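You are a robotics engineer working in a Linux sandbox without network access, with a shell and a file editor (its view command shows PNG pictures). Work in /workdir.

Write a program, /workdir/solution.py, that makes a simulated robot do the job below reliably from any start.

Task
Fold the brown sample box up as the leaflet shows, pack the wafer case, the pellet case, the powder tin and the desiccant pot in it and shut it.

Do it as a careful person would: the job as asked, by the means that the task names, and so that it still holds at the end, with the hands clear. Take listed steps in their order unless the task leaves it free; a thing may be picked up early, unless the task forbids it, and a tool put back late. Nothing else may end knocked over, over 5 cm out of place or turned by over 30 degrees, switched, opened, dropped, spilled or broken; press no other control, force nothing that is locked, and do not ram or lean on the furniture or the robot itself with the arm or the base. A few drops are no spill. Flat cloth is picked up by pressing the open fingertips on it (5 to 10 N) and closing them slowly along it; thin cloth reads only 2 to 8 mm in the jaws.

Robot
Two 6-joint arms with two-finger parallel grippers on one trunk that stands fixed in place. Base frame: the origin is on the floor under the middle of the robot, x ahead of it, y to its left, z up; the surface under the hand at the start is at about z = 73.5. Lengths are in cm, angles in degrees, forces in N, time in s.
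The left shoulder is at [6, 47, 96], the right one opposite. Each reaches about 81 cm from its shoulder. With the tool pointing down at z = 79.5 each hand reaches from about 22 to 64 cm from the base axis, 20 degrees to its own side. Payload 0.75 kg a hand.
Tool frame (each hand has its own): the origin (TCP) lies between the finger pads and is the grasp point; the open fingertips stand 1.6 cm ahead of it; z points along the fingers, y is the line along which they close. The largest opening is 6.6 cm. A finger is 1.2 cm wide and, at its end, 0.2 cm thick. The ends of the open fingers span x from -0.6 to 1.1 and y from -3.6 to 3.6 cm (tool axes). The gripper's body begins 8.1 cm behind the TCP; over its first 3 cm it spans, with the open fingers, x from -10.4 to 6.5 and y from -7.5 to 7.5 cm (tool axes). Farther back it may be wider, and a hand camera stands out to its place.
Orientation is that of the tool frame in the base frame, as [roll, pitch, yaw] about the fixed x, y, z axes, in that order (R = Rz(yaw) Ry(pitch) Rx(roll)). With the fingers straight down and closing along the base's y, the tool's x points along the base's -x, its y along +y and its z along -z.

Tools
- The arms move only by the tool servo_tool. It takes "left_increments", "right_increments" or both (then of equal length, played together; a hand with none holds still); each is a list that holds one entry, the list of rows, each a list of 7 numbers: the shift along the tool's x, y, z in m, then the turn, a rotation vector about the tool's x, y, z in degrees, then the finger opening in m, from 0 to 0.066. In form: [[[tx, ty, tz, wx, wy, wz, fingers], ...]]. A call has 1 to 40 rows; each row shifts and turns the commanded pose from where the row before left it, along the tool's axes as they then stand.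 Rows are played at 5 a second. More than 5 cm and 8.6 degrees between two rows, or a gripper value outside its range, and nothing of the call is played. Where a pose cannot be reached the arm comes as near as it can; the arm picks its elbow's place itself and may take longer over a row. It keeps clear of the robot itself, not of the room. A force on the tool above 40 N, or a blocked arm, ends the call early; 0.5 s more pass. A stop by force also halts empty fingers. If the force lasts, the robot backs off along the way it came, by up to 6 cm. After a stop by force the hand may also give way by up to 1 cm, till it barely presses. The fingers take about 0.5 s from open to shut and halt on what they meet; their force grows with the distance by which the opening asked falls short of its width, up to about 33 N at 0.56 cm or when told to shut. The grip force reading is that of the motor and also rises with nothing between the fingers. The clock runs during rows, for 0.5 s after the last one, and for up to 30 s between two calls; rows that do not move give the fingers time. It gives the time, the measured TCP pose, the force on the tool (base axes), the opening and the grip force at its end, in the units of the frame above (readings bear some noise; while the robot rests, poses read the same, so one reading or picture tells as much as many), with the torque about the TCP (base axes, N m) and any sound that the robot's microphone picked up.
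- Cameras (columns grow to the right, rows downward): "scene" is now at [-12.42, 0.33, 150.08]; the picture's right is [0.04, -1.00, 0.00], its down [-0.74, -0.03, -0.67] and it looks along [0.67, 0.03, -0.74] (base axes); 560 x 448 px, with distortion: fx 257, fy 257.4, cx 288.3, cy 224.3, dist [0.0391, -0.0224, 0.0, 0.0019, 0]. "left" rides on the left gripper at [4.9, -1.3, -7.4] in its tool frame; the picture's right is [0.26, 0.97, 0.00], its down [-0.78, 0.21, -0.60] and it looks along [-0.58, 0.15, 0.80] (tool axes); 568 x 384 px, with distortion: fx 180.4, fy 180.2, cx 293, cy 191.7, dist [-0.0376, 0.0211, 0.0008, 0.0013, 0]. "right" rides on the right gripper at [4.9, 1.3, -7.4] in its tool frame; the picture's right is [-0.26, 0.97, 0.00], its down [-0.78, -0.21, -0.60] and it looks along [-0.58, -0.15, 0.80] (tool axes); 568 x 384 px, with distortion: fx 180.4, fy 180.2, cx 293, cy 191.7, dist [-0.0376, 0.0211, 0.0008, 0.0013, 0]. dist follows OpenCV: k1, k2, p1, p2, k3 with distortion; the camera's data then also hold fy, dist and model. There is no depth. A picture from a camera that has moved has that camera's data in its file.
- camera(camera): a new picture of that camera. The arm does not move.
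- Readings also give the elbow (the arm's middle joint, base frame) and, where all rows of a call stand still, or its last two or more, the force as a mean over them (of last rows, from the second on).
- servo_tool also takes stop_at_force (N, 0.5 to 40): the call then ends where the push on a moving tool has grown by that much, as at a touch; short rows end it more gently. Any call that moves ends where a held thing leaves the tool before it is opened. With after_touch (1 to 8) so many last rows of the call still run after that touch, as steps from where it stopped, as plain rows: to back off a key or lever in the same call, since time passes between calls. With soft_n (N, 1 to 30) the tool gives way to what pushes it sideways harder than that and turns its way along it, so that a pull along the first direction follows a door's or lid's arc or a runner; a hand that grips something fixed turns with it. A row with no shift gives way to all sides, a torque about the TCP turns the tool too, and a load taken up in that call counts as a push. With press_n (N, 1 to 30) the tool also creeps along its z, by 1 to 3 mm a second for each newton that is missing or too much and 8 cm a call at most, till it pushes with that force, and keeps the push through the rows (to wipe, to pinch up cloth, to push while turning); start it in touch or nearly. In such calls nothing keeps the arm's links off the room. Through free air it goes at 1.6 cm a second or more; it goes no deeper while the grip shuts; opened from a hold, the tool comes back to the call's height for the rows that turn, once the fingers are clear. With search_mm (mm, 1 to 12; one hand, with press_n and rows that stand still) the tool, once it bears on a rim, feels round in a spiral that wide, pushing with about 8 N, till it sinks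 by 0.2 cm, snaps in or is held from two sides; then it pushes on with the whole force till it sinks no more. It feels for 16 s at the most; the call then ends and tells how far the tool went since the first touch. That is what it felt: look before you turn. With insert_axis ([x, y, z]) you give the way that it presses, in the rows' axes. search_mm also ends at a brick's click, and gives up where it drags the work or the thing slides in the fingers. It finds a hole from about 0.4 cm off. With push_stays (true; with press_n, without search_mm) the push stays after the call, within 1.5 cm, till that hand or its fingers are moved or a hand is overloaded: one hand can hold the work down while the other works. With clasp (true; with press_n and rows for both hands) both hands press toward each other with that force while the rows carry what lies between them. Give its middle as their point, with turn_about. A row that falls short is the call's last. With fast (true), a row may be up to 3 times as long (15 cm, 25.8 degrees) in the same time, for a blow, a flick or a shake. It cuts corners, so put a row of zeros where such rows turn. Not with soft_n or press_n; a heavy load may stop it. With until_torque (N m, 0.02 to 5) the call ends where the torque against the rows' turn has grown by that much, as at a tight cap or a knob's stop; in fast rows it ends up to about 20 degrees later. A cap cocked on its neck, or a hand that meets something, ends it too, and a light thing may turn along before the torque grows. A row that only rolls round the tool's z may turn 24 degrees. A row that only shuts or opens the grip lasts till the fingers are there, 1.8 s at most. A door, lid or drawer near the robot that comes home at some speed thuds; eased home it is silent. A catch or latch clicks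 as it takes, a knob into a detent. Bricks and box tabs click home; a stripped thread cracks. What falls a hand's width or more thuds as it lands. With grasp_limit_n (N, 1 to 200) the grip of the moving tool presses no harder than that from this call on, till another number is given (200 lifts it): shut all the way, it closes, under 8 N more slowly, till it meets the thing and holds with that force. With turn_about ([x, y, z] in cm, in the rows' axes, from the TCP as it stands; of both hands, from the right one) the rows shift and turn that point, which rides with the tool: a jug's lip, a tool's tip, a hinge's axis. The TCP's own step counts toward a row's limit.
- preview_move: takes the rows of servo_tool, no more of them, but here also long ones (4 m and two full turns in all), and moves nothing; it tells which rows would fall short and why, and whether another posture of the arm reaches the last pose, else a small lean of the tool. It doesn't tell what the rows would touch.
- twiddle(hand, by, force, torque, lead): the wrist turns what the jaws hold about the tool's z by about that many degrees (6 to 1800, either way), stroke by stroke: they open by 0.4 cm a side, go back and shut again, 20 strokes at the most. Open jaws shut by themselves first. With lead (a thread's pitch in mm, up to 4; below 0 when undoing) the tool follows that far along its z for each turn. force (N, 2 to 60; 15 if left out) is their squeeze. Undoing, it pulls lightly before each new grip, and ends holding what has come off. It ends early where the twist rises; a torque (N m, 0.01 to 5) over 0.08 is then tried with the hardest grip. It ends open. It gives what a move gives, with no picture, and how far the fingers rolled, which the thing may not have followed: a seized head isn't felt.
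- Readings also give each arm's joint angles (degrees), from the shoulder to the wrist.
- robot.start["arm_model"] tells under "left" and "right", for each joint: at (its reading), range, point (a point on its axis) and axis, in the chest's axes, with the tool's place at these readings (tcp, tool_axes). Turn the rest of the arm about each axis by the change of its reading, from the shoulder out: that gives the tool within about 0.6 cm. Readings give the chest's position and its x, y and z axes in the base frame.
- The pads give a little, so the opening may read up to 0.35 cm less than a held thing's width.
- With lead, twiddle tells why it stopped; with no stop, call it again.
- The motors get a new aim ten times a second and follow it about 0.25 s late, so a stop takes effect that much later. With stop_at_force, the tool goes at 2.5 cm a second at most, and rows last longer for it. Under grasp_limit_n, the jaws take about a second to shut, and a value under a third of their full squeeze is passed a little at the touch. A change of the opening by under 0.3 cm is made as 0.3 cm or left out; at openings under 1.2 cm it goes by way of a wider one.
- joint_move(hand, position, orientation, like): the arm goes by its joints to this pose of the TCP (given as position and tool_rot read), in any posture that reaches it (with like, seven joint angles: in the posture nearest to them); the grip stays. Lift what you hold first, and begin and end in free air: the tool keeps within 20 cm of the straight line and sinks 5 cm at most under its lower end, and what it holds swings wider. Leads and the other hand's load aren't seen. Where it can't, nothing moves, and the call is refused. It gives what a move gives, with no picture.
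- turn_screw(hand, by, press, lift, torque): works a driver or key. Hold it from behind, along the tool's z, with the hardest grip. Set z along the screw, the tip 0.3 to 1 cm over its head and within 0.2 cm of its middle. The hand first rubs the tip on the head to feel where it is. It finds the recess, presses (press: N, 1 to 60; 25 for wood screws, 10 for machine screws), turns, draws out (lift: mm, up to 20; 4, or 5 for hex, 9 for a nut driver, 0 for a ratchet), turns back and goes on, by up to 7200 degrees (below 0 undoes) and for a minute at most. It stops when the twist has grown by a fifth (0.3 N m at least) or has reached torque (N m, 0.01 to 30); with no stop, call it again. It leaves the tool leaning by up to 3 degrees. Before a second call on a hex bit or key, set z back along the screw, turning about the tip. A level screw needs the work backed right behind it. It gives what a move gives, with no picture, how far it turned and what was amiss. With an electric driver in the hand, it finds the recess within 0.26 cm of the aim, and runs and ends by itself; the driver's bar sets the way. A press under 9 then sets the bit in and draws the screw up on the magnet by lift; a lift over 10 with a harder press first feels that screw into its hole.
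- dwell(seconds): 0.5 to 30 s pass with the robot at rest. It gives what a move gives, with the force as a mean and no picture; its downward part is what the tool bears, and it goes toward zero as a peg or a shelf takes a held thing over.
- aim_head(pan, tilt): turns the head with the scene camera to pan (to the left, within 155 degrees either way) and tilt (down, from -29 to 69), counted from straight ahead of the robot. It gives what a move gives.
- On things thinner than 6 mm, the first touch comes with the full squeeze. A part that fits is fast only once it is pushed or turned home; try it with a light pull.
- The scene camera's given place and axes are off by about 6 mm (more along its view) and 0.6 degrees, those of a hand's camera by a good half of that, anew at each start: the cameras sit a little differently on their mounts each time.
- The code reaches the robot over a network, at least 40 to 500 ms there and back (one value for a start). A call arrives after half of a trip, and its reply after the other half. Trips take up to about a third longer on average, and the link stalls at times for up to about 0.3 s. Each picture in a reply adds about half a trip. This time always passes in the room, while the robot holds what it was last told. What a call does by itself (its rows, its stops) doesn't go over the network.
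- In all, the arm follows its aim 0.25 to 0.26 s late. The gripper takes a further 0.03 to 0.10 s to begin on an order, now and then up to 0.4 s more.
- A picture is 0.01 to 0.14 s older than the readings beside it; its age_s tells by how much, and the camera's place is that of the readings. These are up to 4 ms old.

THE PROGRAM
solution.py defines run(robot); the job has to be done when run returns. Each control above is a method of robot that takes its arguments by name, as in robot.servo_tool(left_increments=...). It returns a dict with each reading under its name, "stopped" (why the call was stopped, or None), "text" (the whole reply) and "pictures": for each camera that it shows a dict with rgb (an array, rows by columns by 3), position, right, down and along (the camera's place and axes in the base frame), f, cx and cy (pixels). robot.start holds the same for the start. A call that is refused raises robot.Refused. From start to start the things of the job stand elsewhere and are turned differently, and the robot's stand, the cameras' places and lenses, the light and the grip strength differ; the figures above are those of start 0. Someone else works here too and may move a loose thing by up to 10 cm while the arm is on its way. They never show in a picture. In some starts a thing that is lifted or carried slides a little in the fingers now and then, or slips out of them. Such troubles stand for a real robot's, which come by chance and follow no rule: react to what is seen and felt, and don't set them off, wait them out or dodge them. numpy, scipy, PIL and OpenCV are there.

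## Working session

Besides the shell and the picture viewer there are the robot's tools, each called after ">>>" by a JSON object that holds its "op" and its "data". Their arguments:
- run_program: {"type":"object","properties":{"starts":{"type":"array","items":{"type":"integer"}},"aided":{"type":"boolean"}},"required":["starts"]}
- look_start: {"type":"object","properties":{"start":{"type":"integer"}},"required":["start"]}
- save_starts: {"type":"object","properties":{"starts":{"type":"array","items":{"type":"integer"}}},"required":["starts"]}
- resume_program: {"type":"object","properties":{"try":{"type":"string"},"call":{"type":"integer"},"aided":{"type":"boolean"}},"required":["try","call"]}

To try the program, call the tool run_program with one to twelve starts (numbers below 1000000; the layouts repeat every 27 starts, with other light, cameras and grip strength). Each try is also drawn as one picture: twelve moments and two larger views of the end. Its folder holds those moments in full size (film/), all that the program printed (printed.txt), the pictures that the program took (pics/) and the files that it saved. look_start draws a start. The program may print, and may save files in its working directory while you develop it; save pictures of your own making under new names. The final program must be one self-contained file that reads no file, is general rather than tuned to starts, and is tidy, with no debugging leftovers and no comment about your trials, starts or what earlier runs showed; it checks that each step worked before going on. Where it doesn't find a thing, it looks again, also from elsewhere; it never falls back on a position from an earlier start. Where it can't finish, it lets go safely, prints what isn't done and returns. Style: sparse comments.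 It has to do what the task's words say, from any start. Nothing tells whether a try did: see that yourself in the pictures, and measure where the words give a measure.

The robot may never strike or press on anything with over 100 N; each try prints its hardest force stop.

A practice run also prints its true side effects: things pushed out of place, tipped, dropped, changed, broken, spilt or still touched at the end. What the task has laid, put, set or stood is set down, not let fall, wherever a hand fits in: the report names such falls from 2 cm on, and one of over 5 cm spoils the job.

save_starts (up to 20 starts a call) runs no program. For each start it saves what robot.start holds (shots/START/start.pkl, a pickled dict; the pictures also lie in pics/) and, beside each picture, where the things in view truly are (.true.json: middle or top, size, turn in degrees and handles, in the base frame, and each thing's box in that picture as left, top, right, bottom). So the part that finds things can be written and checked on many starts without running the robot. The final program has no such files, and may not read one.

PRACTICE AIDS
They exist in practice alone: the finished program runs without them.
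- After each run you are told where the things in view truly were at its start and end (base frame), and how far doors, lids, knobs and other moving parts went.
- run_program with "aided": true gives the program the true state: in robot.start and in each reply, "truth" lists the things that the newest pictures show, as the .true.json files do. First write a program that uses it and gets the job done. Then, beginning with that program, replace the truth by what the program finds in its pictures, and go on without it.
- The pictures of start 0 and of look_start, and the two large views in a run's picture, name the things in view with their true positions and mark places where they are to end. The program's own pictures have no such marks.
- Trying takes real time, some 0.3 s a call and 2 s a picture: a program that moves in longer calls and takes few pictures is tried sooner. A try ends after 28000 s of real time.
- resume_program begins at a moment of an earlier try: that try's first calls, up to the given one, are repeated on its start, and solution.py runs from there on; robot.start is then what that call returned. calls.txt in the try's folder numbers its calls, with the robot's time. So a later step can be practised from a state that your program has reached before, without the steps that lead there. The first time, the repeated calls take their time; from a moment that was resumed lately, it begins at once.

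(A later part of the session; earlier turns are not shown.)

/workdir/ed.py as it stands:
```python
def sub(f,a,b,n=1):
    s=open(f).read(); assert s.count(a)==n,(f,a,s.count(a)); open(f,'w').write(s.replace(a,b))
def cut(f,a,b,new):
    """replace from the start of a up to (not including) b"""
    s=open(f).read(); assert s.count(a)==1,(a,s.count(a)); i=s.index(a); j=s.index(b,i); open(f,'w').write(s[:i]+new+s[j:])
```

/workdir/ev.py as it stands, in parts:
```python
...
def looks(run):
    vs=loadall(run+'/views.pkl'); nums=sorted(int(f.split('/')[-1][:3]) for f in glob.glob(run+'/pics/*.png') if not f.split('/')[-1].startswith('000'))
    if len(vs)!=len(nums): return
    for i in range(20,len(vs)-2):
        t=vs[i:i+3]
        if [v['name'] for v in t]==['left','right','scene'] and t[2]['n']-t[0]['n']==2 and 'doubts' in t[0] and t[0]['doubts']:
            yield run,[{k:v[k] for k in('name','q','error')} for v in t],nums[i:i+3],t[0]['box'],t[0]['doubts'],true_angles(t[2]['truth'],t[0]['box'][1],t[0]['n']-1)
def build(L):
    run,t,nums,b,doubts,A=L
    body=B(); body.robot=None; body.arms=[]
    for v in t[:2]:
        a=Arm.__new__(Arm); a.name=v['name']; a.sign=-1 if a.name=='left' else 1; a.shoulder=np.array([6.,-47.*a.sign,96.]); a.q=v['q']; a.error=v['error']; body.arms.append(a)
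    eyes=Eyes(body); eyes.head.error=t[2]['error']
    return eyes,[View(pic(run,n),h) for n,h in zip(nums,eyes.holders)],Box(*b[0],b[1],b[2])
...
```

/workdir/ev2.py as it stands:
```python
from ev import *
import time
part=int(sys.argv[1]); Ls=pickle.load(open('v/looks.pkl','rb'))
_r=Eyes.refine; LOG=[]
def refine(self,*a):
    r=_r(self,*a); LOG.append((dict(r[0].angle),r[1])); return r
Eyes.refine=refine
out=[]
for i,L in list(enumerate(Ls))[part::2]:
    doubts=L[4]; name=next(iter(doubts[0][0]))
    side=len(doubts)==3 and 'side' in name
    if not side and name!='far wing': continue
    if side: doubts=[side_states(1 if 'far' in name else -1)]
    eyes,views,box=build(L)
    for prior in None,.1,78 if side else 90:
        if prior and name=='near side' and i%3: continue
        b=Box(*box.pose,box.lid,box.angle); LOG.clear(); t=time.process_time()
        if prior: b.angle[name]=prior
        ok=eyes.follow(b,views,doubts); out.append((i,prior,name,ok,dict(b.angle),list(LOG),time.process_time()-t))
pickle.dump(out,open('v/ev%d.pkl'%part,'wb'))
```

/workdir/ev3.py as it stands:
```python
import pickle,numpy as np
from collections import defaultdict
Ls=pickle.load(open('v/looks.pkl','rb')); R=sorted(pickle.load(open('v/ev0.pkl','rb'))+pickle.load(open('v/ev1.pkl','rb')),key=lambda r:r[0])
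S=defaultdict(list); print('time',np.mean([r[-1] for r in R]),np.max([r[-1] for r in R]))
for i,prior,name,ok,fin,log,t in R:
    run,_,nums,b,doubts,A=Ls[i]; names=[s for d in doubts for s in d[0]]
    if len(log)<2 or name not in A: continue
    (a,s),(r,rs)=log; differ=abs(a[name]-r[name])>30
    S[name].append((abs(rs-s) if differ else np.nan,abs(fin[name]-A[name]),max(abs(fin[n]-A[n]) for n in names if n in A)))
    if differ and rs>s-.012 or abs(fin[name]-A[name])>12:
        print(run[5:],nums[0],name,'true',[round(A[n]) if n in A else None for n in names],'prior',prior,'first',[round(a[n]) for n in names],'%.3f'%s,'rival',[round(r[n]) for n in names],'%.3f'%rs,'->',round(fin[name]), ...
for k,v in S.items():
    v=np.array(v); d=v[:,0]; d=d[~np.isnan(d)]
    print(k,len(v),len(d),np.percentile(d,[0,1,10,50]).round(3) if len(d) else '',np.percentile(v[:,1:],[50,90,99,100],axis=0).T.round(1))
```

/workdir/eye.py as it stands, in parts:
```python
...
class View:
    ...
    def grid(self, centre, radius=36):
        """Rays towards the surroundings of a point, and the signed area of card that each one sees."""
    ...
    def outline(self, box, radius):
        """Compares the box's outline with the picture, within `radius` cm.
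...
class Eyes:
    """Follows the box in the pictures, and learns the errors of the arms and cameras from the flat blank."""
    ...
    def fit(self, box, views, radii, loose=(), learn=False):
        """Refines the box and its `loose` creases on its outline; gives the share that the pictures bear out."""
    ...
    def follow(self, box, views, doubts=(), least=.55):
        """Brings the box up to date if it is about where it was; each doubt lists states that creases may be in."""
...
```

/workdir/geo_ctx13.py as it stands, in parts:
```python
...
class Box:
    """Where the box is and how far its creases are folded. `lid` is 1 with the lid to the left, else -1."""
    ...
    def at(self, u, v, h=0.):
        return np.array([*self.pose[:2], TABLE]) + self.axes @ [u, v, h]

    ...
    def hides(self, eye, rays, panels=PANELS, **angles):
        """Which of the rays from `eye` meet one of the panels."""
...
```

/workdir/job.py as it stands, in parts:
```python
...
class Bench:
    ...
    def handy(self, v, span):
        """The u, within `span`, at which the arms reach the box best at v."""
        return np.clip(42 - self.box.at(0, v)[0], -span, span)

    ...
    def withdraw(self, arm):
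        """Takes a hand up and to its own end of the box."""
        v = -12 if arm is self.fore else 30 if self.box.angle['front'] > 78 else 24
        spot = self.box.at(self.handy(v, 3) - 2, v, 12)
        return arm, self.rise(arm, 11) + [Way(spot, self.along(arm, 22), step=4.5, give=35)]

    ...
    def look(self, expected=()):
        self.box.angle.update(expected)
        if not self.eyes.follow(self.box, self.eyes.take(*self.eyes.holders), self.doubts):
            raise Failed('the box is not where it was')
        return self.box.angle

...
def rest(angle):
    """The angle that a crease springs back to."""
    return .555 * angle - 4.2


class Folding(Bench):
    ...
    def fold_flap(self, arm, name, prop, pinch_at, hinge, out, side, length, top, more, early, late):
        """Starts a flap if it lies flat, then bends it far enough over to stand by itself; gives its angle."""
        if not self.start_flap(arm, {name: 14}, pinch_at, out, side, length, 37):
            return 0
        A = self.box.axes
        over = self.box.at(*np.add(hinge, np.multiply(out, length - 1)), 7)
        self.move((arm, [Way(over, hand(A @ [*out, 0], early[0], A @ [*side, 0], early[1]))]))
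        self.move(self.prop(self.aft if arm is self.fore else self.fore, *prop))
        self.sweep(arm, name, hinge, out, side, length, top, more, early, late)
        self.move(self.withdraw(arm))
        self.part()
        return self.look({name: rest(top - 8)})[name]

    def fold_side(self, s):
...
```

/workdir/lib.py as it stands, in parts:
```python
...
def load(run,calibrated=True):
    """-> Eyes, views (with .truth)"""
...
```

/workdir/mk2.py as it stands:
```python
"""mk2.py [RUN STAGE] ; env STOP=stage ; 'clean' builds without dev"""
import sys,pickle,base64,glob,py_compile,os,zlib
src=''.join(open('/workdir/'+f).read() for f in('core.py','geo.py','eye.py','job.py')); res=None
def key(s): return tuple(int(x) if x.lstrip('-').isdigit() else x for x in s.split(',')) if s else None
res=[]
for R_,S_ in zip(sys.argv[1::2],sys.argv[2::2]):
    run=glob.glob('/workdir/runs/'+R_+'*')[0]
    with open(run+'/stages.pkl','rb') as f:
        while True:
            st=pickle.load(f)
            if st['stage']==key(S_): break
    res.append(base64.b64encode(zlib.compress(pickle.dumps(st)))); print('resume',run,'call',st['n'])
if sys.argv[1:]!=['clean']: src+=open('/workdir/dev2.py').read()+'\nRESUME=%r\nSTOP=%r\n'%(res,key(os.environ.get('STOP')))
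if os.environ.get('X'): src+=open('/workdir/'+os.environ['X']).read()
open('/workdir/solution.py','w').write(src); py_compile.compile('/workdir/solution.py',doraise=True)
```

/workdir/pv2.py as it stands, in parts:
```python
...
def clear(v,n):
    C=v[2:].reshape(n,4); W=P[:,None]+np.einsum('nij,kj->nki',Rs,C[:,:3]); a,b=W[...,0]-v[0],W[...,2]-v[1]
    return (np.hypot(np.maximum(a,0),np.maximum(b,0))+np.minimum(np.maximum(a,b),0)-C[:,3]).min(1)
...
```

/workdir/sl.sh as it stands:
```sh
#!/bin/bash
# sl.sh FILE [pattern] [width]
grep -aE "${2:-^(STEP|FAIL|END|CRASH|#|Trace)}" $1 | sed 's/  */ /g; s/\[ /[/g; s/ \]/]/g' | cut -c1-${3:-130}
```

```bash
cd /workdir && cat > ev4.py <<'E'
from ev import *
Ls=pickle.load(open('v/looks.pkl','rb'))
for run,n in ('042_start77',133),('045_start118',139),('045_start119',131):
    L=[L for L in Ls if L[0].endswith(run) and L[2][0]==n][0]
    eyes,views,box=build(L); loose=['far side','far front ear','far back ear']
    for a,e in (14,0),(14,.1),(78,0),(78,-1),(78,-11):
        b=Box(*box.pose,box.lid,box.angle); b.angle.update(zip(loose,(a,e,e)))
        eyes.fit(b,views,(3,2,1.2),[]); eyes.fit(b,views,(2,1.2,.7),loose); share=eyes.fit(b,views,(1.2,.7,.4,.25),loose)
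        ar=[]; met=[]
        for v in views:
            rays,area=v.grid(b.at(0,0)); ar.append(area@b.hides(v.eye,rays)); o=v.outline(b,.25); met.append(((o[4]&o[5]).sum(),(o[4]&~o[5]).sum()))
        print(run,a,e,[round(float(b.angle[k]),1) for k in loose],'share %.3f'%share,'area %.0f'%sum(ar),np.array(met).ravel())
E
python3 ev4.py; sed -n 196,236p eye.py
```

```text
042_start77 14 0 [18.3, 0.0, 0.0] share 0.884 area 3464 [101   8  81   9 146   6]
042_start77 14 0.1 [17.3, 3.8, 4.5] share 0.885 area 3465 [102   7  83   8 147   7]
042_start77 78 0 [76.2, 0.0, 0.0] share 0.874 area 3474 [105  10  82  10 145   6]
042_start77 78 -1 [76.6, -8.9, -8.5] share 0.927 area 3488 [115   0  92   0 149   9]
042_start77 78 -11 [76.5, -9.0, -9.9] share 0.923 area 3485 [116   0  95   0 151  10]
045_start118 14 0 [16.3, 0.0, 0.0] share 0.912 area 3442 [128   8 108   7 181   7]
045_start118 14 0.1 [14.7, 6.1, 8.5] share 0.912 area 3442 [133   8 110   5 183   7]
045_start118 78 0 [75.5, 0.0, 0.0] share 0.919 area 3449 [134   8 108   2 179   7]
045_start118 78 -1 [76.6, -9.6, -8.9] share 0.938 area 3456 [148   0 119   1 186  11]
045_start118 78 -11 [76.6, -9.9, -9.9] share 0.937 area 3456 [150   0 123   1 189   9]
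045_start119 14 0 [15.6, 0.0, 0.0] share 0.931 area 3326 [133   5 107   5 249   5]
045_start119 14 0.1 [13.2, 9.5, 9.5] share 0.928 area 3329 [133   7 109   3 251   7]
045_start119 78 0 [75.9, 0.0, 0.0] share 0.931 area 3329 [133   9 105   2 248   4]
045_start119 78 -1 [76.8, -10.9, -11.7] share 0.941 area 3339 [148   0 126   0 251  14]
045_start119 78 -11 [76.8, -11.0, -12.6] share 0.943 area 3336 [147   0 129   0 252  12]
            p, R = arm.place(view.q)

    def choose(self, box, views, states):
        """The state in which the box covers the card in the pictures best; the first one if in doubt."""
        moving = [n for n in PANELS if set(states[0]) & set(lineage(n))]
        score = np.r_[2., np.zeros(len(states) - 1)]
        for view in views:
            rays, area = view.grid(box.at(0, 0))
            free = ~box.hides(view.eye, rays, set(PANELS) - set(moving))
            rays, area = rays[free], area[free]
            score += [area @ box.hides(view.eye, rays, moving, **state) for state in states]
        return states[score.argmax()]

    def refine(self, near, views, doubts, angle):
        """The best fit that one state out of each doubt leads to, and the share that the pictures bear out."""
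        box, loose = Box(*near.pose, near.lid), [name for states in doubts for name in states[0]]
        for radii in (2, 1.2, .7), (1.2, .7, .4, .25):
            box.angle = dict(angle)
            for states in doubts:
                box.angle.update(self.choose(box, views, states))
            share = self.fit(box, views, radii, loose)
        return box, share

    def follow(self, box, views, doubts=(), least=.55):
        """Brings the box up to date if it is about where it was; each doubt lists states that creases may be in."""
        new = Box(*box.pose, box.lid, box.angle)
        self.fit(new, views, (3, 2, 1.2), [name for states in doubts for name in states[0]])
        doubts = [[{name: box.angle[name] for name in states[0]}] + states for states in doubts]
        new, share = self.refine(new, views, doubts, box.angle)
        for states in doubts[:1]:      # a flap that leans towards the cameras looks much like one that leans away
            name = next(iter(states[0]))
            others = [state for state in states if abs(state[name] - new.angle[name]) > 40]
            rival, rival_share = self.refine(new, views, [others, *doubts[1:]], box.angle) if others else (new, 0)
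            if rival_share > share and abs(rival.angle[name] - new.angle[name]) > 30:
                new, share = rival, rival_share
        if share > least:
            box.pose, box.angle = new.pose, new.angle
        return share > least

    def search(self, view, known, states):
        """Finds the box anywhere in a scene picture: flat, or as it is `known`, or in one of the states."""
```

```bash
cd /workdir && python3 - <<'E'
from ed import *
sub('job.py',"""        return self.look({name: rest(top - 8)})[name]
""","""        return self.look(min(self.doubts[0], key=lambda state: abs(state[name] - rest(top - 8))))[name]
""")
sub('job.py','''        """Takes a hand up and to its own end of the box."""
        v = -12 if arm is self.fore else 30 if self.box.angle['front'] > 78 else 24
        spot = self.box.at(self.handy(v, 3) - 2, v, 12)
''','''        """Takes a hand up and to its own end of the box. The far side's angle is best seen from right above it."""
        v = -12 if arm is self.fore else 30 if self.box.angle['front'] > 78 else 24
        above = any('far side' in states[0] for states in self.doubts[:1])
        spot = self.box.at(8 if above else self.handy(v, 3) - 2, v, 12)
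''')
E
sed -i "s/    if not side and name!='far wing': continue//; s/for prior in None,.1,78 if side else 90:/for prior in (None,):/; s/        if prior: b.angle\[name\]=prior/        if side and b.angle[name]>60 and not b.angle[name.replace('side','front ear')]: b.angle.update({k:-1 for k in doubts[0][0] if 'ear' in k[4:]})/" ev2.py && export OMP_NUM_THREADS=1 OPENBLAS_NUM_THREADS=1; (time python3 ev2.py 0) 2>&1 | tail -4 & python3 ev2.py 1; wait; python3 ev3.py | tail -50
```

```text
real	5m7.648s
user	5m0.033s
sys	0m2.192s
time 0.4828447613343081 0.7700405339999747
045_start113 514 back true [31, 50] prior None first [66, 56] 0.257 rival [26, 2] 0.208 -> 90 False
045_start116 531 back true [37, 52] prior None first [61, 55] 0.237 rival [17, 2] 0.165 -> 90 False
045_start116 553 back true [30, 51] prior None first [67, 57] 0.313 rival [24, 1] 0.219 -> 90 False
045_start119 131 far side true [75, -10, None] prior None first [77, -11, -12] 0.940 rival [15, 0, 0] 0.933 -> 77 True
051_start147 397 back true [44, 20] prior None first [64, 53] 0.258 rival [13, 1] 0.262 -> 90 False
053_start163 89 near side true [0, 0, 0] prior None first [98, -11, -12] 0.109 rival [57, 0, 0] 0.111 -> 0 False
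near side 161 87 [0.002 0.04  0.065 0.116] [[0.2 2.  7.1 9.7]
 [0.4 2.6 7.1 9.7]]
far side 40 39 [0.006 0.009 0.015 0.024] [[1.9 2.7 3.3 3.5]
 [2.2 2.8 3.3 3.5]]
front 158 158 [0.165 0.173 0.198 0.279] [[ 0.6  1.6  3.2  4.2]
 [ 6.1 18.1 27.  36.6]]
far wing 175 175 [0.016 0.019 0.03  0.05 ] [[ 0.7  2.2  7.5 10.7]
 [ 0.7  2.2  7.5 10.7]]
near wing 100 59 [0.019 0.02  0.026 0.041] [[ 0.7  2.   6.4 10.1]
 [ 0.7  2.   6.4 10.1]]
flap 55 27 [0.095 0.097 0.103 0.111] [[0.7 1.8 2.1 2.2]
 [0.7 1.8 2.1 2.2]]
back 67 67 [0.003 0.033 0.274 0.321] [[ 0.9  2.9 59.  59.6]
 [ 2.1  4.4 63.1 69.8]]
```

```bash
cd /workdir && STOP=fold_ears,front python3 mk2.py && grep -ah "^LOOK 3[0-2] " runs/051*/log.txt runs/045*/log.txt | wc -l; python3 - <<'E'
import glob,pickle,json
for d in sorted(glob.glob('shots/*'),key=lambda s:int(s.split('/')[1])):
    for f in glob.glob(d+'/pics/*scene*.true.json')[:1]:
        T=json.load(open(f)); T=T if isinstance(T,list) else T.get('things',T)
        print(d[6:],[round(t['yaw']) for t in T if t['name']=='brown sample box'],end=' ')
E
```

```text
48
0 [-169] 1 [-1] 2 [-18] 3 [2] 4 [31] 5 [3] 6 [-25] 7 [12] 8 [19] 9 [26] 10 [1] 11 [-2] 12 [-7] 13 [-7] 14 [5] 15 [9] 16 [17] 17 [7] 18 [8] 19 [14] 20 [11] 21 [30] 22 [-13] 23 [0] 24 [1] 25 [2] 26 [11] 
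```

>>> {"op": "run_program", "data": {"starts": [191,199,202,212], "aided": true}}

```text
start 191: the program ran to its end; ended at 307 s after 147 calls; force stops 0; side effects: none; picture: runs/062_start191/film.png
truly, at the start (base frame, cm): brown sample box middle [43.8, -5.5, 73.6], turned -18.0 degrees; wafer case middle [36.6, 26.9, 74.4], turned 81.0 degrees; brown sample box inside top [43.8, -5.3, 73.8], turned -18.0 degrees; pellet case middle [64.6, 32.9, 74.4], turned -102.0 degrees; powder tin middle [35.9, -27.4, 74.5], turned 175.0 degrees; desiccant pot middle [47.0, -27.7, 74.5], turned -68.0 degrees; brown sample box left back ear middle [36.9, 7.3, 73.6], turned to 0.0 degrees (shut 90.0, open 0.0); brown sample box left front ear middle [30.6, -12.0, 73.6], turned to -0.0 degrees (shut 90.0, open 0.0); brown sample box left lid wing middle [40.9, 16.4, 73.6], turned to 0.0 degrees (shut 90.0, open 0.0); brown sample box wall top middle [39.8, -17.7, 73.6], turned to -0.0 degrees (shut 90.0, open 0.0); brown sample box inner wall middle [39.0, -20.2, 73.6], turned to 0.0 degrees (shut 90.0, open 0.0); brown sample box front wall middle [40.7, -15.1, 73.6], turned to -0.0 degrees (shut 90.0, open 0.0); brown sample box left side middle [33.7, -2.2, 73.6], turned to -0.0 degrees (shut 90.0, open 0.0); brown sample box back wall middle [46.9, 4.1, 73.6], turned to -0.0 degrees (shut 90.0, open 0.0); brown sample box lid middle [49.9, 13.2, 73.6], turned to 0.0 degrees (shut 90.0, open 0.0); brown sample box right front ear middle [50.7, -18.5, 73.6], turned to -0.0 degrees (shut 90.0, open 0.0)
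truly, at the end (base frame, cm): brown sample box middle [41.4, -6.5, 73.6], turned -6.0 degrees; wafer case middle [39.7, 35.6, 74.4], turned 73.0 degrees; brown sample box inside top [41.4, -6.3, 73.8], turned -6.0 degrees; pellet case middle [64.6, 32.9, 74.4], turned -102.0 degrees; powder tin middle [40.6, -43.9, 74.5], turned 148.0 degrees; desiccant pot middle [46.7, -36.1, 74.5], turned -79.0 degrees; brown sample box wall top middle [40.0, -19.3, 73.7], turned to 0.8 degrees (shut 90.0, open 0.0); brown sample box inner wall middle [39.7, -21.9, 73.7], turned to -0.0 degrees (shut 90.0, open 0.0); brown sample box front wall middle [40.3, -16.5, 73.7], turned to 0.0 degrees (shut 90.0, open 0.0); brown sample box lid flap middle [44.5, 22.0, 73.7], turned to 0.3 degrees (shut 90.0, open 0.0); brown sample box lid middle [43.5, 13.0, 73.6], turned to 0.0 degrees (shut 90.0, open 0.0); brown sample box left front ear middle [30.7, -15.5, 75.8], turned to -20.8 degrees (shut 90.0, open 0.0); brown sample box left lid wing middle [34.1, 14.3, 73.7], turned to 0.3 degrees (shut 90.0, open 0.0); brown sample box right front ear middle [49.8, -17.7, 75.7], turned to -11.0 degrees (shut 90.0, open 0.0); brown sample box left side middle [32.8, -5.6, 76.0], turned to 77.4 degrees (shut 90.0, open 0.0); brown sample box right side middle [50.4, -7.5, 75.9], turned to 68.4 degrees (shut 90.0, open 0.0)
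truly, parts that move: brown sample box left back ear turns from 90 (shut) to 0 (open) degrees: 0 at the start, -30.2 to 167.7 on the way, 87.2 at the end; brown sample box left front ear turns from 90 (shut) to 0 (open) degrees: -0 at the start, -30.2 to 0.1 on the way, -20.8 at the end; brown sample box left lid wing turns from 90 (shut) to 0 (open) degrees: 0 at the start, 0 to 0.3 on the way, 0.3 at the end; brown sample box wall top turns from 90 (shut) to 0 (open) degrees: -0 at the start, -0 to 0.8 on the way, 0.8 at the end; brown sample box inner wall turns from 90 (shut) to 0 (open) degrees: 0 at the start, 0 to 0 on the way, -0 at the end; brown sample box front wall turns from 90 (shut) to 0 (open) degrees: -0 at the start, -0.1 to 0.1 on the way, 0 at the end; brown sample box left side turns from 90 (shut) to 0 (open) degrees: -0 at the start, -0 to 148.5 on the way, 77.4 at the end; brown sample box back wall turns from 90 (shut) to 0 (open) degrees: -0 at the start, -0.1 to 0.2 on the way, 0 at the end

start 199: the program ran to its end; ended at 292 s after 152 calls; force stops 0; side effects: none; picture: runs/062_start199/film.png
truly, at the start (base frame, cm): brown sample box middle [48.3, -6.6, 73.6], turned 1.0 degrees; wafer case middle [42.9, 32.0, 74.4], turned -160.0 degrees; brown sample box inside top [48.3, -6.5, 73.8], turned 1.0 degrees; pellet case middle [57.0, 41.1, 74.4], turned -23.0 degrees; powder tin middle [52.6, -29.8, 74.5], turned -125.0 degrees; desiccant pot middle [44.6, -43.2, 74.5], turned -157.0 degrees; brown sample box left front ear middle [38.0, -17.1, 73.6], turned to -0.0 degrees (shut 90.0, open 0.0); brown sample box left lid wing middle [38.3, 13.1, 73.6], turned to 0.0 degrees (shut 90.0, open 0.0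); brown sample box wall top middle [48.6, -19.4, 73.6], turned to -0.0 degrees (shut 90.0, open 0.0); brown sample box inner wall middle [48.7, -22.1, 73.6], turned to 0.0 degrees (shut 90.0, open 0.0); brown sample box front wall middle [48.6, -16.7, 73.6], turned to -0.0 degrees (shut 90.0, open 0.0); brown sample box left side middle [37.7, -6.9, 73.6], turned to -0.0 degrees (shut 90.0, open 0.0); brown sample box left back ear middle [37.5, 3.1, 73.6], turned to 0.0 degrees (shut 90.0, open 0.0); brown sample box lid middle [47.8, 13.0, 73.6], turned to 0.0 degrees (shut 90.0, open 0.0); brown sample box lid flap middle [47.6, 22.1, 73.6], turned to 0.0 degrees (shut 90.0, open 0.0); brown sample box back wall middle [48.1, 3.5, 73.6], turned to -0.0 degrees (shut 90.0, open 0.0)
truly, at the end (base frame, cm): brown sample box middle [41.6, -6.0, 73.6], turned -5.0 degrees; wafer case middle [46.5, 41.3, 74.4], turned 172.0 degrees; brown sample box inside top [41.6, -5.8, 73.8], turned -5.0 degrees; pellet case middle [57.0, 41.1, 74.4], turned -23.0 degrees; powder tin middle [54.6, -37.3, 74.5], turned -134.0 degrees; desiccant pot middle [44.6, -43.2, 74.5], turned -157.0 degrees; brown sample box wall top middle [40.6, -18.8, 73.7], turned to 0.5 degrees (shut 90.0, open 0.0); brown sample box inner wall middle [40.3, -21.5, 73.7], turned to -0.0 degrees (shut 90.0, open 0.0); brown sample box front wall middle [40.8, -16.1, 73.7], turned to 0.0 degrees (shut 90.0, open 0.0); brown sample box lid flap middle [44.0, 22.6, 73.7], turned to 0.3 degrees (shut 90.0, open 0.0); brown sample box lid middle [43.2, 13.5, 73.6], turned to -0.0 degrees (shut 90.0, open 0.0); brown sample box left front ear middle [31.1, -15.2, 75.8], turned to -23.0 degrees (shut 90.0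, open 0.0); brown sample box left lid wing middle [33.7, 14.6, 73.7], turned to 0.2 degrees (shut 90.0, open 0.0); brown sample box right front ear middle [50.3, -17.0, 75.6], turned to -9.6 degrees (shut 90.0, open 0.0); brown sample box left side middle [33.0, -5.3, 76.0], turned to 78.4 degrees (shut 90.0, open 0.0); brown sample box right lid wing middle [52.7, 13.1, 73.7], turned to 0.2 degrees (shut 90.0, open 0.0)
truly, parts that move: brown sample box left front ear turns from 90 (shut) to 0 (open) degrees: -0 at the start, -31.5 to 0.1 on the way, -23 at the end; brown sample box left lid wing turns from 90 (shut) to 0 (open) degrees: 0 at the start, 0 to 0.3 on the way, 0.2 at the end; brown sample box wall top turns from 90 (shut) to 0 (open) degrees: -0 at the start, -0 to 0.6 on the way, 0.5 at the end; brown sample box inner wall turns from 90 (shut) to 0 (open) degrees: 0 at the start, 0 to 0 on the way, -0 at the end; brown sample box front wall turns from 90 (shut) to 0 (open) degrees: -0 at the start, -0.1 to 0.1 on the way, 0 at the end; brown sample box left side turns from 90 (shut) to 0 (open) degrees: -0 at the start, -0 to 148.8 on the way, 78.4 at the end; brown sample box left back ear turns from 90 (shut) to 0 (open) degrees: 0 at the start, -31.5 to 165.3 on the way, 84.9 at the end; brown sample box lid turns from 90 (shut) to 0 (open) degrees: 0 at the start, -0.2 to 0.1 on the way, -0 at the end

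start 202: the program ran to its end; ended at 319 s after 152 calls; force stops 0; side effects: none; picture: runs/062_start202/film.png
truly, at the start (base frame, cm): brown sample box middle [46.6, -7.5, 73.6], turned -7.0 degrees; wafer case middle [46.3, 40.3, 74.4], turned 0.0 degrees; brown sample box inside top [46.6, -7.3, 73.8], turned -7.0 degrees; pellet case middle [43.0, 28.5, 74.4], turned -108.0 degrees; powder tin middle [54.2, -33.8, 74.5], turned -36.0 degrees; desiccant pot middle [36.8, -27.7, 74.5], turned -119.0 degrees; brown sample box left front ear middle [34.9, -16.4, 73.6], turned to -0.0 degrees (shut 90.0, open 0.0); brown sample box left side middle [36.1, -6.2, 73.6], turned to -0.0 degrees (shut 90.0, open 0.0); brown sample box left lid wing middle [39.6, 13.4, 73.6], turned to 0.0 degrees (shut 90.0, open 0.0); brown sample box left back ear middle [37.4, 3.7, 73.6], turned to 0.0 degrees (shut 90.0, open 0.0); brown sample box front wall middle [45.4, -17.5, 73.6], turned to -0.0 degrees (shut 90.0, open 0.0); brown sample box wall top middle [45.1, -20.2, 73.6], turned to -0.0 degrees (shut 90.0, open 0.0); brown sample box inner wall middle [44.7, -22.9, 73.6], turned to 0.0 degrees (shut 90.0, open 0.0); brown sample box lid middle [49.0, 12.0, 73.6], turned to 0.0 degrees (shut 90.0, open 0.0); brown sample box back wall middle [47.8, 2.5, 73.6], turned to -0.0 degrees (shut 90.0, open 0.0); brown sample box lid flap middle [50.1, 21.0, 73.6], turned to 0.0 degrees (shut 90.0, open 0.0)
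truly, at the end (base frame, cm): brown sample box middle [41.8, -6.3, 73.7], turned -6.0 degrees; wafer case middle [46.3, 40.3, 74.4], turned 0.0 degrees; brown sample box inside top [41.8, -6.2, 73.8], turned -6.0 degrees; pellet case middle [54.3, 33.2, 74.4], turned -105.0 degrees; powder tin middle [54.2, -33.8, 74.5], turned -36.0 degrees; desiccant pot middle [39.3, -36.3, 74.5], turned -133.0 degrees; brown sample box wall top middle [40.5, -19.1, 73.7], turned to 0.7 degrees (shut 90.0, open 0.0); brown sample box inner wall middle [40.3, -21.8, 73.7], turned to -0.0 degrees (shut 90.0, open 0.0); brown sample box front wall middle [40.8, -16.4, 73.7], turned to 0.0 degrees (shut 90.0, open 0.0); brown sample box lid flap middle [44.7, 22.2, 73.7], turned to 0.3 degrees (shut 90.0, open 0.0); brown sample box left front ear middle [31.1, -15.4, 75.8], turned to -21.5 degrees (shut 90.0, open 0.0); brown sample box lid middle [43.8, 13.2, 73.6], turned to 0.0 degrees (shut 90.0, open 0.0); brown sample box left lid wing middle [34.3, 14.4, 73.7], turned to 0.2 degrees (shut 90.0, open 0.0); brown sample box right front ear middle [50.3, -17.4, 75.7], turned to -10.1 degrees (shut 90.0, open 0.0); brown sample box left side middle [33.2, -5.5, 76.0], turned to 77.7 degrees (shut 90.0, open 0.0); brown sample box right lid wing middle [53.3, 12.5, 73.7], turned to 0.2 degrees (shut 90.0, open 0.0)
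truly, parts that move: brown sample box left front ear turns from 90 (shut) to 0 (open) degrees: -0 at the start, -30 to 0.1 on the way, -21.5 at the end; brown sample box left side turns from 90 (shut) to 0 (open) degrees: -0 at the start, -0 to 148.4 on the way, 77.7 at the end; brown sample box left lid wing turns from 90 (shut) to 0 (open) degrees: 0 at the start, 0 to 0.2 on the way, 0.2 at the end; brown sample box left back ear turns from 90 (shut) to 0 (open) degrees: 0 at the start, -30 to 166.4 on the way, 86 at the end; brown sample box front wall turns from 90 (shut) to 0 (open) degrees: -0 at the start, -0.1 to -0 on the way, 0 at the end; brown sample box wall top turns from 90 (shut) to 0 (open) degrees: -0 at the start, -0 to 0.8 on the way, 0.7 at the end; brown sample box inner wall turns from 90 (shut) to 0 (open) degrees: 0 at the start, 0 to 0 on the way, -0 at the end; brown sample box lid turns from 90 (shut) to 0 (open) degrees: 0 at the start, -0.2 to 0.1 on the way, 0 at the end

start 212: the program ran to its end; ended at 305 s after 159 calls; force stops 0; side effects: none; picture: runs/062_start212/film.png
truly, at the start (base frame, cm): brown sample box middle [45.5, -1.0, 73.6], turned 0.0 degrees; wafer case middle [44.1, 40.0, 74.4], turned 31.0 degrees; brown sample box inside top [45.5, -0.8, 73.8], turned 0.0 degrees; pellet case middle [54.7, 34.2, 74.4], turned 41.0 degrees; powder tin middle [68.0, -25.0, 74.5], turned -76.0 degrees; desiccant pot middle [51.2, -26.5, 74.5], turned 132.0 degrees; brown sample box left lid wing middle [35.9, 18.9, 73.6], turned to 0.0 degrees (shut 90.0, open 0.0); brown sample box lid middle [45.4, 18.6, 73.6], turned to 0.0 degrees (shut 90.0, open 0.0); brown sample box lid flap middle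 [45.4, 27.7, 73.6], turned to 0.0 degrees (shut 90.0, open 0.0); brown sample box left back ear middle [34.9, 9.0, 73.6], turned to 0.0 degrees (shut 90.0, open 0.0); brown sample box back wall middle [45.5, 9.1, 73.6], turned to -0.0 degrees (shut 90.0, open 0.0); brown sample box right lid wing middle [55.0, 19.0, 73.6], turned to 0.0 degrees (shut 90.0, open 0.0); brown sample box left front ear middle [35.0, -11.3, 73.6], turned to -0.0 degrees (shut 90.0, open 0.0); brown sample box left side middle [35.0, -1.1, 73.6], turned to -0.0 degrees (shut 90.0, open 0.0); brown sample box right back ear middle [56.0, 9.0, 73.6], turned to 0.0 degrees (shut 90.0, open 0.0); brown sample box front wall middle [45.6, -11.1, 73.6], turned to -0.0 degrees (shut 90.0, open 0.0)
truly, at the end (base frame, cm): brown sample box middle [42.1, -5.6, 73.7], turned -5.0 degrees; wafer case middle [44.1, 40.0, 74.4], turned 31.0 degrees; brown sample box inside top [42.2, -5.4, 73.8], turned -5.0 degrees; pellet case middle [54.7, 34.2, 74.4], turned 41.0 degrees; powder tin middle [68.0, -25.0, 74.5], turned -76.0 degrees; desiccant pot middle [48.2, -34.2, 74.5], turned 123.0 degrees; brown sample box wall top middle [41.1, -18.4, 73.7], turned to 0.7 degrees (shut 90.0, open 0.0); brown sample box inner wall middle [40.9, -21.1, 73.7], turned to -0.0 degrees (shut 90.0, open 0.0); brown sample box front wall middle [41.3, -15.7, 73.7], turned to 0.0 degrees (shut 90.0, open 0.0); brown sample box lid flap middle [44.5, 23.0, 73.7], turned to 0.2 degrees (shut 90.0, open 0.0); brown sample box lid middle [43.8, 13.9, 73.6], turned to 0.0 degrees (shut 90.0, open 0.0); brown sample box right front ear middle [50.8, -16.6, 75.7], turned to -10.4 degrees (shut 90.0, open 0.0); brown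 sample box left lid wing middle [34.3, 15.0, 73.7], turned to 0.3 degrees (shut 90.0, open 0.0); brown sample box left front ear middle [31.4, -14.8, 75.5], turned to -19.8 degrees (shut 90.0, open 0.0); brown sample box left side middle [33.1, -4.9, 75.9], turned to 67.1 degrees (shut 90.0, open 0.0); brown sample box right side middle [51.2, -6.4, 75.9], turned to 67.2 degrees (shut 90.0, open 0.0)
truly, parts that move: brown sample box left lid wing turns from 90 (shut) to 0 (open) degrees: 0 at the start, 0 to 0.4 on the way, 0.3 at the end; brown sample box lid turns from 90 (shut) to 0 (open) degrees: 0 at the start, -0.2 to 0.1 on the way, 0 at the end; brown sample box lid flap turns from 90 (shut) to 0 (open) degrees: 0 at the start, 0 to 0.3 on the way, 0.2 at the end; brown sample box left back ear turns from 90 (shut) to 0 (open) degrees: 0 at the start, -28.2 to 158.6 on the way, 81 at the end; brown sample box back wall turns from 90 (shut) to 0 (open) degrees: -0 at the start, -0.2 to 0.2 on the way, 0 at the end; brown sample box right lid wing turns from 90 (shut) to 0 (open) degrees: 0 at the start, 0 to 0.4 on the way, 0.4 at the end; brown sample box left front ear turns from 90 (shut) to 0 (open) degrees: -0 at the start, -28.2 to 0.1 on the way, -19.8 at the end; brown sample box left side turns from 90 (shut) to 0 (open) degrees: -0 at the start, -0 to 147.8 on the way, 67.1 at the end
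```

```bash
cd /workdir && for s in 191 199 202 212; do echo == $s; ./sl.sh runs/062_start$s/log.txt '^(STEP fold|FAIL|CRASH|LOOK.*fS|#)' 120; done; cat > ev5.py <<'E'
from ev import *
_r=Eyes.refine; LOG=[]
def refine(self,*a):
    r=_r(self,*a); LOG.append((round(r[0].angle['far side']),round(r[1],3))); return r
Eyes.refine=refine
for run in sorted(glob.glob('runs/062*')):
    for L in looks(run):
        if next(iter(L[4][0][0]))=='far side':
            eyes,views,box=build(L); LOG.clear(); eyes.follow(box,views,L[4]); print(run[-3:],L[2][0],L[5].get('far side'),[(a,float(s)) for a,s in LOG])
E
python3 ev5.py
```

```text
== 191
STEP fold_side -1 call 60 t 109.0
STEP fold_side 1 call 99 t 191.5
LOOK 105 3 0.83 [39.8 -6.2 -5.1] d [0.4 0.5 0.9] fS=0/0 fFE=0/0 fBE=0/0
FAIL pinch_up check
LOOK 120 3 0.88 [39.8 -6. -4.8] d [0.4 0.6 0.2] fS=10/10 fFE=0/0 fBE=0/0
LOOK 131 3 0.70 [39.6 -6.4 -6.7] d [0.4 0.5 0.3] fS=76/75 fFE=-13/-11 fBE=-12/-11
STEP fold_ears back call 131 t 261.0
LOOK 137 3 0.93 [41.7 -6.1 -5.8] d [0.4 0.5 0.2] nS=77/78 nBE=-22/-23 fS=77/75 fBE=-14/-11
LOOK 147 3 0.95 [41.8 -6. -5.9] d [0.4 0.5 0.1] nS=76/77 nBE=84/87 fS=71/68 fBE=81/82
== 199
STEP fold_side -1 call 56 t 86.9
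FAIL pinch_up check
STEP fold_side 1 call 103 t 180.4
LOOK 109 3 0.81 [40. -6.1 -4.2] d [0.6 -0.1 -0.2] fS=0/0 fFE=0/0 fBE=0/0
FAIL pinch_up check
LOOK 125 3 0.89 [39.4 -6. -4.8] d [0.6 -0.1 0.2] fS=11/11 fFE=0/0 fBE=0/0
LOOK 136 3 0.72 [39.2 -6.2 -5.9] d [0.6 -0.1 0.1] fS=75/75 fFE=-11/-10 fBE=-11/-10
STEP fold_ears back call 136 t 248.5
LOOK 142 3 0.94 [42.1 -6.1 -4.9] d [0.6 -0. 0.1] nS=78/78 nBE=-22/-22 fS=76/74 fBE=-12/-10
LOOK 152 3 0.95 [42.2 -6.1 -4.8] d [0.6 -0.1 0.2] nS=78/78 nBE=84/85 fS=68/66 fBE=81/80
== 202
STEP fold_side -1 call 52 t 90.8
FAIL pinch_up check
STEP fold_side 1 call 104 t 200.2
LOOK 110 3 0.78 [39.8 -6.1 -4.6] d [0. 0.3 0.4] fS=0/0 fFE=0/0 fBE=0/0
FAIL pinch_up check
LOOK 125 3 0.88 [39.7 -6. -5.] d [0.1 0.4 0.] fS=10/10 fFE=0/0 fBE=0/0
LOOK 136 3 0.73 [39.5 -6.2 -6.3] d [0. 0.4 0.7] fS=76/75 fFE=-11/-10 fBE=-11/-10
STEP fold_ears back call 136 t 272.1
LOOK 142 3 0.93 [41.9 -6. -5.4] d [0.1 0.3 0.6] nS=78/78 nBE=-23/-23 fS=76/75 fBE=-11/-10
LOOK 152 3 0.94 [41.9 -6. -5.4] d [0.1 0.3 0.6] nS=78/78 nBE=84/86 fS=69/67 fBE=79/80
== 212
STEP fold_side -1 call 70 t 114.6
STEP fold_side 1 call 104 t 183.1
LOOK 110 3 0.74 [40.2 -6. -4.6] d [-0.4 -0.4 -0.6] fS=0/0 fFE=0/0 fBE=0/0
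LOOK 116 3 0.74 [39.4 -6.3 -5.6] d [-0.4 -0.3 -0.6] fS=0/0 fFE=0/0 fBE=0/0
FAIL pinch_up check
LOOK 132 3 0.86 [39.5 -6.2 -5.3] d [-0.4 -0.3 -1.3] fS=10/11 fFE=0/0 fBE=0/0
LOOK 143 3 0.67 [39.3 -6.4 -7.3] d [-0.5 -0.3 -1.3] fS=76/75 fFE=-12/-10 fBE=-12/-10
STEP fold_ears back call 143 t 262.3
LOOK 149 3 0.92 [41.7 -6. -5.8] d [-0.4 -0.4 -0.8] nS=75/77 nBE=-21/-21 fS=76/75 fBE=-13/-10
LOOK 159 3 0.92 [41.7 -6. -5.7] d [-0.4 -0.4 -0.7] nS=63/67 nBE=84/81 fS=70/67 fBE=78/80
191 126 0.1 [(0, 0.928), (52, 0.827)]
191 143 9.8 [(10, 0.929), (44, 0.88)]
191 156 75.4 [(76, 0.928), (6, 0.702)]
199 130 0.2 [(0, 0.928), (54, 0.808)]
199 148 11.4 [(11, 0.933), (41, 0.89)]
199 161 74.6 [(75, 0.928), (6, 0.716)]
202 131 0.1 [(0, 0.924), (52, 0.779)]
202 148 9.6 [(10, 0.935), (43, 0.885)]
202 160 75.1 [(76, 0.93), (6, 0.726)]
212 130 0.2 [(0, 0.922), (57, 0.742)]
212 137 0.2 [(0, 0.919), (52, 0.741)]
212 155 11.1 [(10, 0.919), (45, 0.856)]
212 167 75.0 [(76, 0.919), (4, 0.668)]
```

```bash
cd /workdir && for r in 061_start199:98:112 062_start199:109:123 061_start202:109:123 062_start202:110:123; do IFS=: read d a b <<<$r; echo == $d; awk -v a=$a -v b=$b '$2>=a&&$2<=b' runs/$d/log.txt | grep -aE "^ :|LOOK| r aim" | sed 's/  */ /g; s/\[ /[/g; s/ \]/]/g; s/push \[[^]]*\] //' | cut -c1-150; done; grep -ac "FAIL pinch_up" runs/051*/log.txt | tr '\n' ' '
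```

```text
== 061_start199
LOOK 98 3 0.94 [39.6 -6.2 -5.] d [0.6 -0.1 0.] fS=0/0 fFE=0/0 fBE=0/0
 . 99 179.6 r aim [10.12 -5.5 1.12] err [-0.13 -0.45 -0.86] F [-5. -6. 3.] gap 6.6 0.0 z -0.10 0.61
 . 100 181.7 r aim [10.12 -5.5 0.32] err [-0.03 0.03 -0.14] F [6. 4. 21.] gap 6.54 0.1 z -0.14 0.48
 . 101 183.0 r aim [10.07 -5.51 0.14] err [-0. 0.1 0.03] F [4. 4. 16.] gap 6.6 0.2 z 0.21 0.14
 . 102 184.4 r aim [10.07 -5.39 0.03] err [0.04 -0.08 -0.01] F [-8. -7. 23.] gap 6.6 0.1 z -0.10 0.14
 . 103 186.3 r aim [10.07 -5.39 0.03] err [-0.09 0.02 -0.01] F [0. 0. 24.] gap 6.13 8.2 z -0.11 0.15
 . 104 188.4 r aim [9.97 -5.37 0.32] err [-0.03 0. 0.05] F [8. 3. 14.] gap 6.1 8.8 z 0.55 0.20
 : 104 fS=8
 . 105 189.7 r aim [9.94 -5.37 0.6] err [-0.05 0.01 0.03] F [9. 4. 14.] gap 6.06 7.9 z 1.07 0.20
 : 105 fS=14
 . 106 191.6 r aim [9.89 -5.37 0.88] err [-0.11 -0.01 -0.03] F [6. 2. 17.] gap 6.0 7.3 z 1.55 0.16
 : 106 fS=21
 . 107 193.4 r aim [9.81 -5.37 1.15] err [-0.08 -0.06 -0.02] F [5. 1. 15.] gap 5.92 7.4 z 2.08 0.17
 : 107 fS=28
 . 108 195.2 r aim [9.7 -5.37 1.41] err [-0.1 0.03 0.04] F [6. 2. 15.] gap 5.85 7.9 z 2.63 0.27
 : 108 fS=34
 . 109 196.7 r aim [9.58 -5.37 1.66] err [-0.08 -0.01 -0.07] F [6. 3. 11.] gap 5.38 4.6 z 2.90 0.28
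 : 109 fS=38
 . 110 198.6 r aim [10.99 -5.35 4.61] err [-0.21 0.2 -0.46] F [0. -0. -5.] gap 6.46 0.2 z 5.72 2.58
 : 110 fS=14
 . 111 202.6 r aim [1. -12. 12.] err [0.07 0.21 0.18] F [7. 4. -1.] gap 6.46 0.0 z 10.96 13.41
== 062_start199
LOOK 109 3 0.81 [40. -6.1 -4.2] d [0.6 -0.1 -0.2] fS=0/0 fFE=0/0 fBE=0/0
 . 110 197.8 r aim [10.12 -5.5 1.12] err [-0.19 -0.32 -0.84] F [-5. -5. 3.] gap 6.6 0.0 z -0.07 0.62
 . 111 200.0 r aim [10.12 -5.5 0.32] err [0.02 -0. -0.13] F [3. 2. 21.] gap 6.54 0.0 z -0.11 0.48
 . 112 201.4 r aim [10.13 -5.51 0.17] err [0.02 -0.02 0.03] F [7. 4. 15.] gap 6.6 0.1 z 0.23 0.17
 . 113 202.7 r aim [10.14 -5.53 0.07] err [0.03 -0.01 -0.03] F [-6. -5. 20.] gap 6.6 0.0 z -0.05 0.14
 . 114 204.6 r aim [10.14 -5.53 0.07] err [-0.24 0.03 -0.07] F [-5. -4. 20.] gap 6.08 8.0 z -0.12 0.13
 . 115 206.7 r aim [9.9 -5.49 0.31] err [-0.1 -0.02 0.01] F [9. 4. 12.] gap 6.04 8.0 z 0.52 0.13
 : 115 fS=8
 . 116 208.2 r aim [9.87 -5.49 0.59] err [-0.07 -0.07 0.06] F [10. 4. 13.] gap 6.0 8.7 z 1.10 0.20
 : 116 fS=14
 . 117 209.6 r aim [9.82 -5.49 0.86] err [-0.14 -0.07 0.01] F [9. 4. 14.] gap 5.96 7.2 z 1.59 0.17
 : 117 fS=21
 . 118 211.4 r aim [9.74 -5.49 1.13] err [-0.23 -0.06 0.01] F [9. 5. 12.] gap 5.88 8.3 z 2.09 0.19
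 : 118 fS=27
 . 119 213.2 r aim [9.63 -5.49 1.39] err [-0.19 -0.08 0.04] F [9. 4. 10.] gap 5.49 6.3 z 2.55 0.30
 : 119 fS=32
 . 120 214.6 r aim [9.51 -5.49 1.64] err [-0.48 -0.12 -0.29] F [9. 6. 11.] gap 4.53 0.0 z 2.43 0.26
 : 120 fS=11
 . 121 216.5 r aim [10.5 -5.59 4.4] err [-0.33 -0.01 -0.26] F [-1. -1. -6.] gap 6.4 0.0 z 5.70 2.58
 . 122 220.4 r aim [8. -12. 12.] err [0.05 0.06 0.09] F [9. 3. -2.] gap 6.4 0.0 z 10.88 13.30
== 061_start202
LOOK 109 3 0.94 [39.8 -6.2 -4.7] d [0.1 0.3 0.3] fS=0/0 fFE=0/0 fBE=0/0
 . 110 219.2 r aim [10.12 -5.5 1.12] err [-0.34 -0.53 -0.73] F [-2. -1. 2.] gap 6.6 0.0 z 0.05 0.72
 . 111 221.5 r aim [10.12 -5.5 0.32] err [-0.01 -0.06 -0.21] F [0. -1. 22.] gap 6.53 0.1 z -0.22 0.43
 . 112 223.0 r aim [10.09 -5.56 0.06] err [0.09 0.03 0.05] F [3. 2. 18.] gap 6.6 0.1 z 0.12 0.10
 . 113 224.5 r aim [10.17 -5.54 -0.01] err [-0.03 0.03 -0.04] F [-9. -6. 23.] gap 6.6 0.1 z -0.17 0.07
 . 114 226.6 r aim [10.17 -5.54 -0.01] err [0.05 0.09 0.01] F [-8. -6. 21.] gap 6.03 7.4 z -0.13 0.13
 . 115 228.8 r aim [10.22 -5.45 0.31] err [-0.03 -0.09 -0.1] F [3. -1. 17.] gap 6.01 8.0 z 0.38 0.05
 : 115 fS=7
 . 116 230.8 r aim [10.19 -5.45 0.59] err [-0.04 -0.02 -0.05] F [4. -1. 16.] gap 5.95 8.2 z 0.96 0.12
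 : 116 fS=14
 . 117 232.8 r aim [10.14 -5.45 0.87] err [-0.06 -0.02 -0.03] F [4. 0. 18.] gap 5.9 7.9 z 1.54 0.14
 : 117 fS=21
 . 118 234.8 r aim [10.06 -5.45 1.13] err [-0.1 0.02 -0.01] F [1. -1. 17.] gap 5.82 8.1 z 2.07 0.18
 : 118 fS=27
 . 119 236.7 r aim [9.95 -5.45 1.39] err [-0.1 0.04 -0.01] F [2. -2. 18.] gap 5.75 6.9 z 2.56 0.20
 : 119 fS=34
 . 120 238.3 r aim [9.82 -5.45 1.64] err [0.06 0.06 -0.05] F [4. 1. 13.] gap 5.36 4.3 z 2.92 0.26
 : 120 fS=39
 . 121 240.4 r aim [11.38 -5.36 4.6] err [0.03 0.3 -0.26] F [0. -0. -5.] gap 6.4 0.0 z 5.94 2.74
 : 121 fS=14
 . 122 244.5 r aim [1. -12. 12.] err [0.19 0.52 0.2] F [7. 4. -1.] gap 6.4 0.1 z 10.97 13.43
== 062_start202
LOOK 110 3 0.78 [39.8 -6.1 -4.6] d [0. 0.3 0.4] fS=0/0 fFE=0/0 fBE=0/0
 . 111 219.5 r aim [10.12 -5.5 1.12] err [-0.15 -0.27 -0.76] F [-1. -1. 2.] gap 6.57 0.1 z 0.01 0.69
 . 112 221.8 r aim [10.12 -5.5 0.32] err [-0.07 -0.13 -0.18] F [3. 2. 20.] gap 6.53 0.1 z -0.17 0.44
 . 113 223.3 r aim [10.03 -5.63 0.1] err [-0.05 -0.08 0.01] F [9. 7. 12.] gap 6.53 0.0 z 0.16 0.07
 . 114 224.7 r aim [9.98 -5.7 -0.03] err [-0.07 0.02 -0.02] F [-4. -2. 18.] gap 6.53 0.1 z -0.14 0.03
 . 115 226.8 r aim [9.98 -5.7 -0.03] err [-0.22 0.02 -0.01] F [-3. -3. 19.] gap 6.17 7.9 z -0.15 0.06
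 . 116 228.5 r aim [9.76 -5.68 0.24] err [-0.05 -0.04 -0.01] F [10. 5. 14.] gap 6.15 6.8 z 0.42 0.04
 : 116 fS=7
 . 117 230.5 r aim [9.73 -5.68 0.52] err [-0.14 -0.1 0.05] F [10. 5. 13.] gap 6.1 7.1 z 1.02 0.11
 : 117 fS=14
 . 118 232.4 r aim [9.67 -5.68 0.79] err [-0.18 -0.06 0.1] F [10. 4. 14.] gap 6.04 6.8 z 1.60 0.17
 : 118 fS=20
 . 119 234.4 r aim [9.6 -5.68 1.06] err [-0.19 -0.06 0.1] F [7. 3. 14.] gap 5.98 8.1 z 2.13 0.19
 : 119 fS=27
 . 120 236.4 r aim [9.49 -5.68 1.32] err [-0.94 -0.1 -0.37] F [2. 2. 11.] gap 4.24 0.1 z 1.79 0.11
 : 120 fS=10
 . 121 238.4 r aim [10.04 -5.78 3.99] err [-0.26 0. -0.28] F [0. 0. -5.] gap 6.49 0.2 z 5.03 2.41
 . 122 242.8 r aim [8. -12. 12.] err [-0.38 -0.05 -0.1] F [7. 4. -2.] gap 6.49 0.0 z 10.70 13.11
runs/051_start135/log.txt:0 runs/051_start139/log.txt:1 runs/051_start142/log.txt:2 runs/051_start147/log.txt:2 runs/051_start151/log.txt:3 runs/051_start152/log.txt:4 runs/051_start153/log.txt:7 runs/051_start154/log.txt:2 runs/051_start155/log.txt:4 runs/051_start156/log.txt:3 runs/051_start157/log.txt:3 runs/051_start158/log.txt:2 
```

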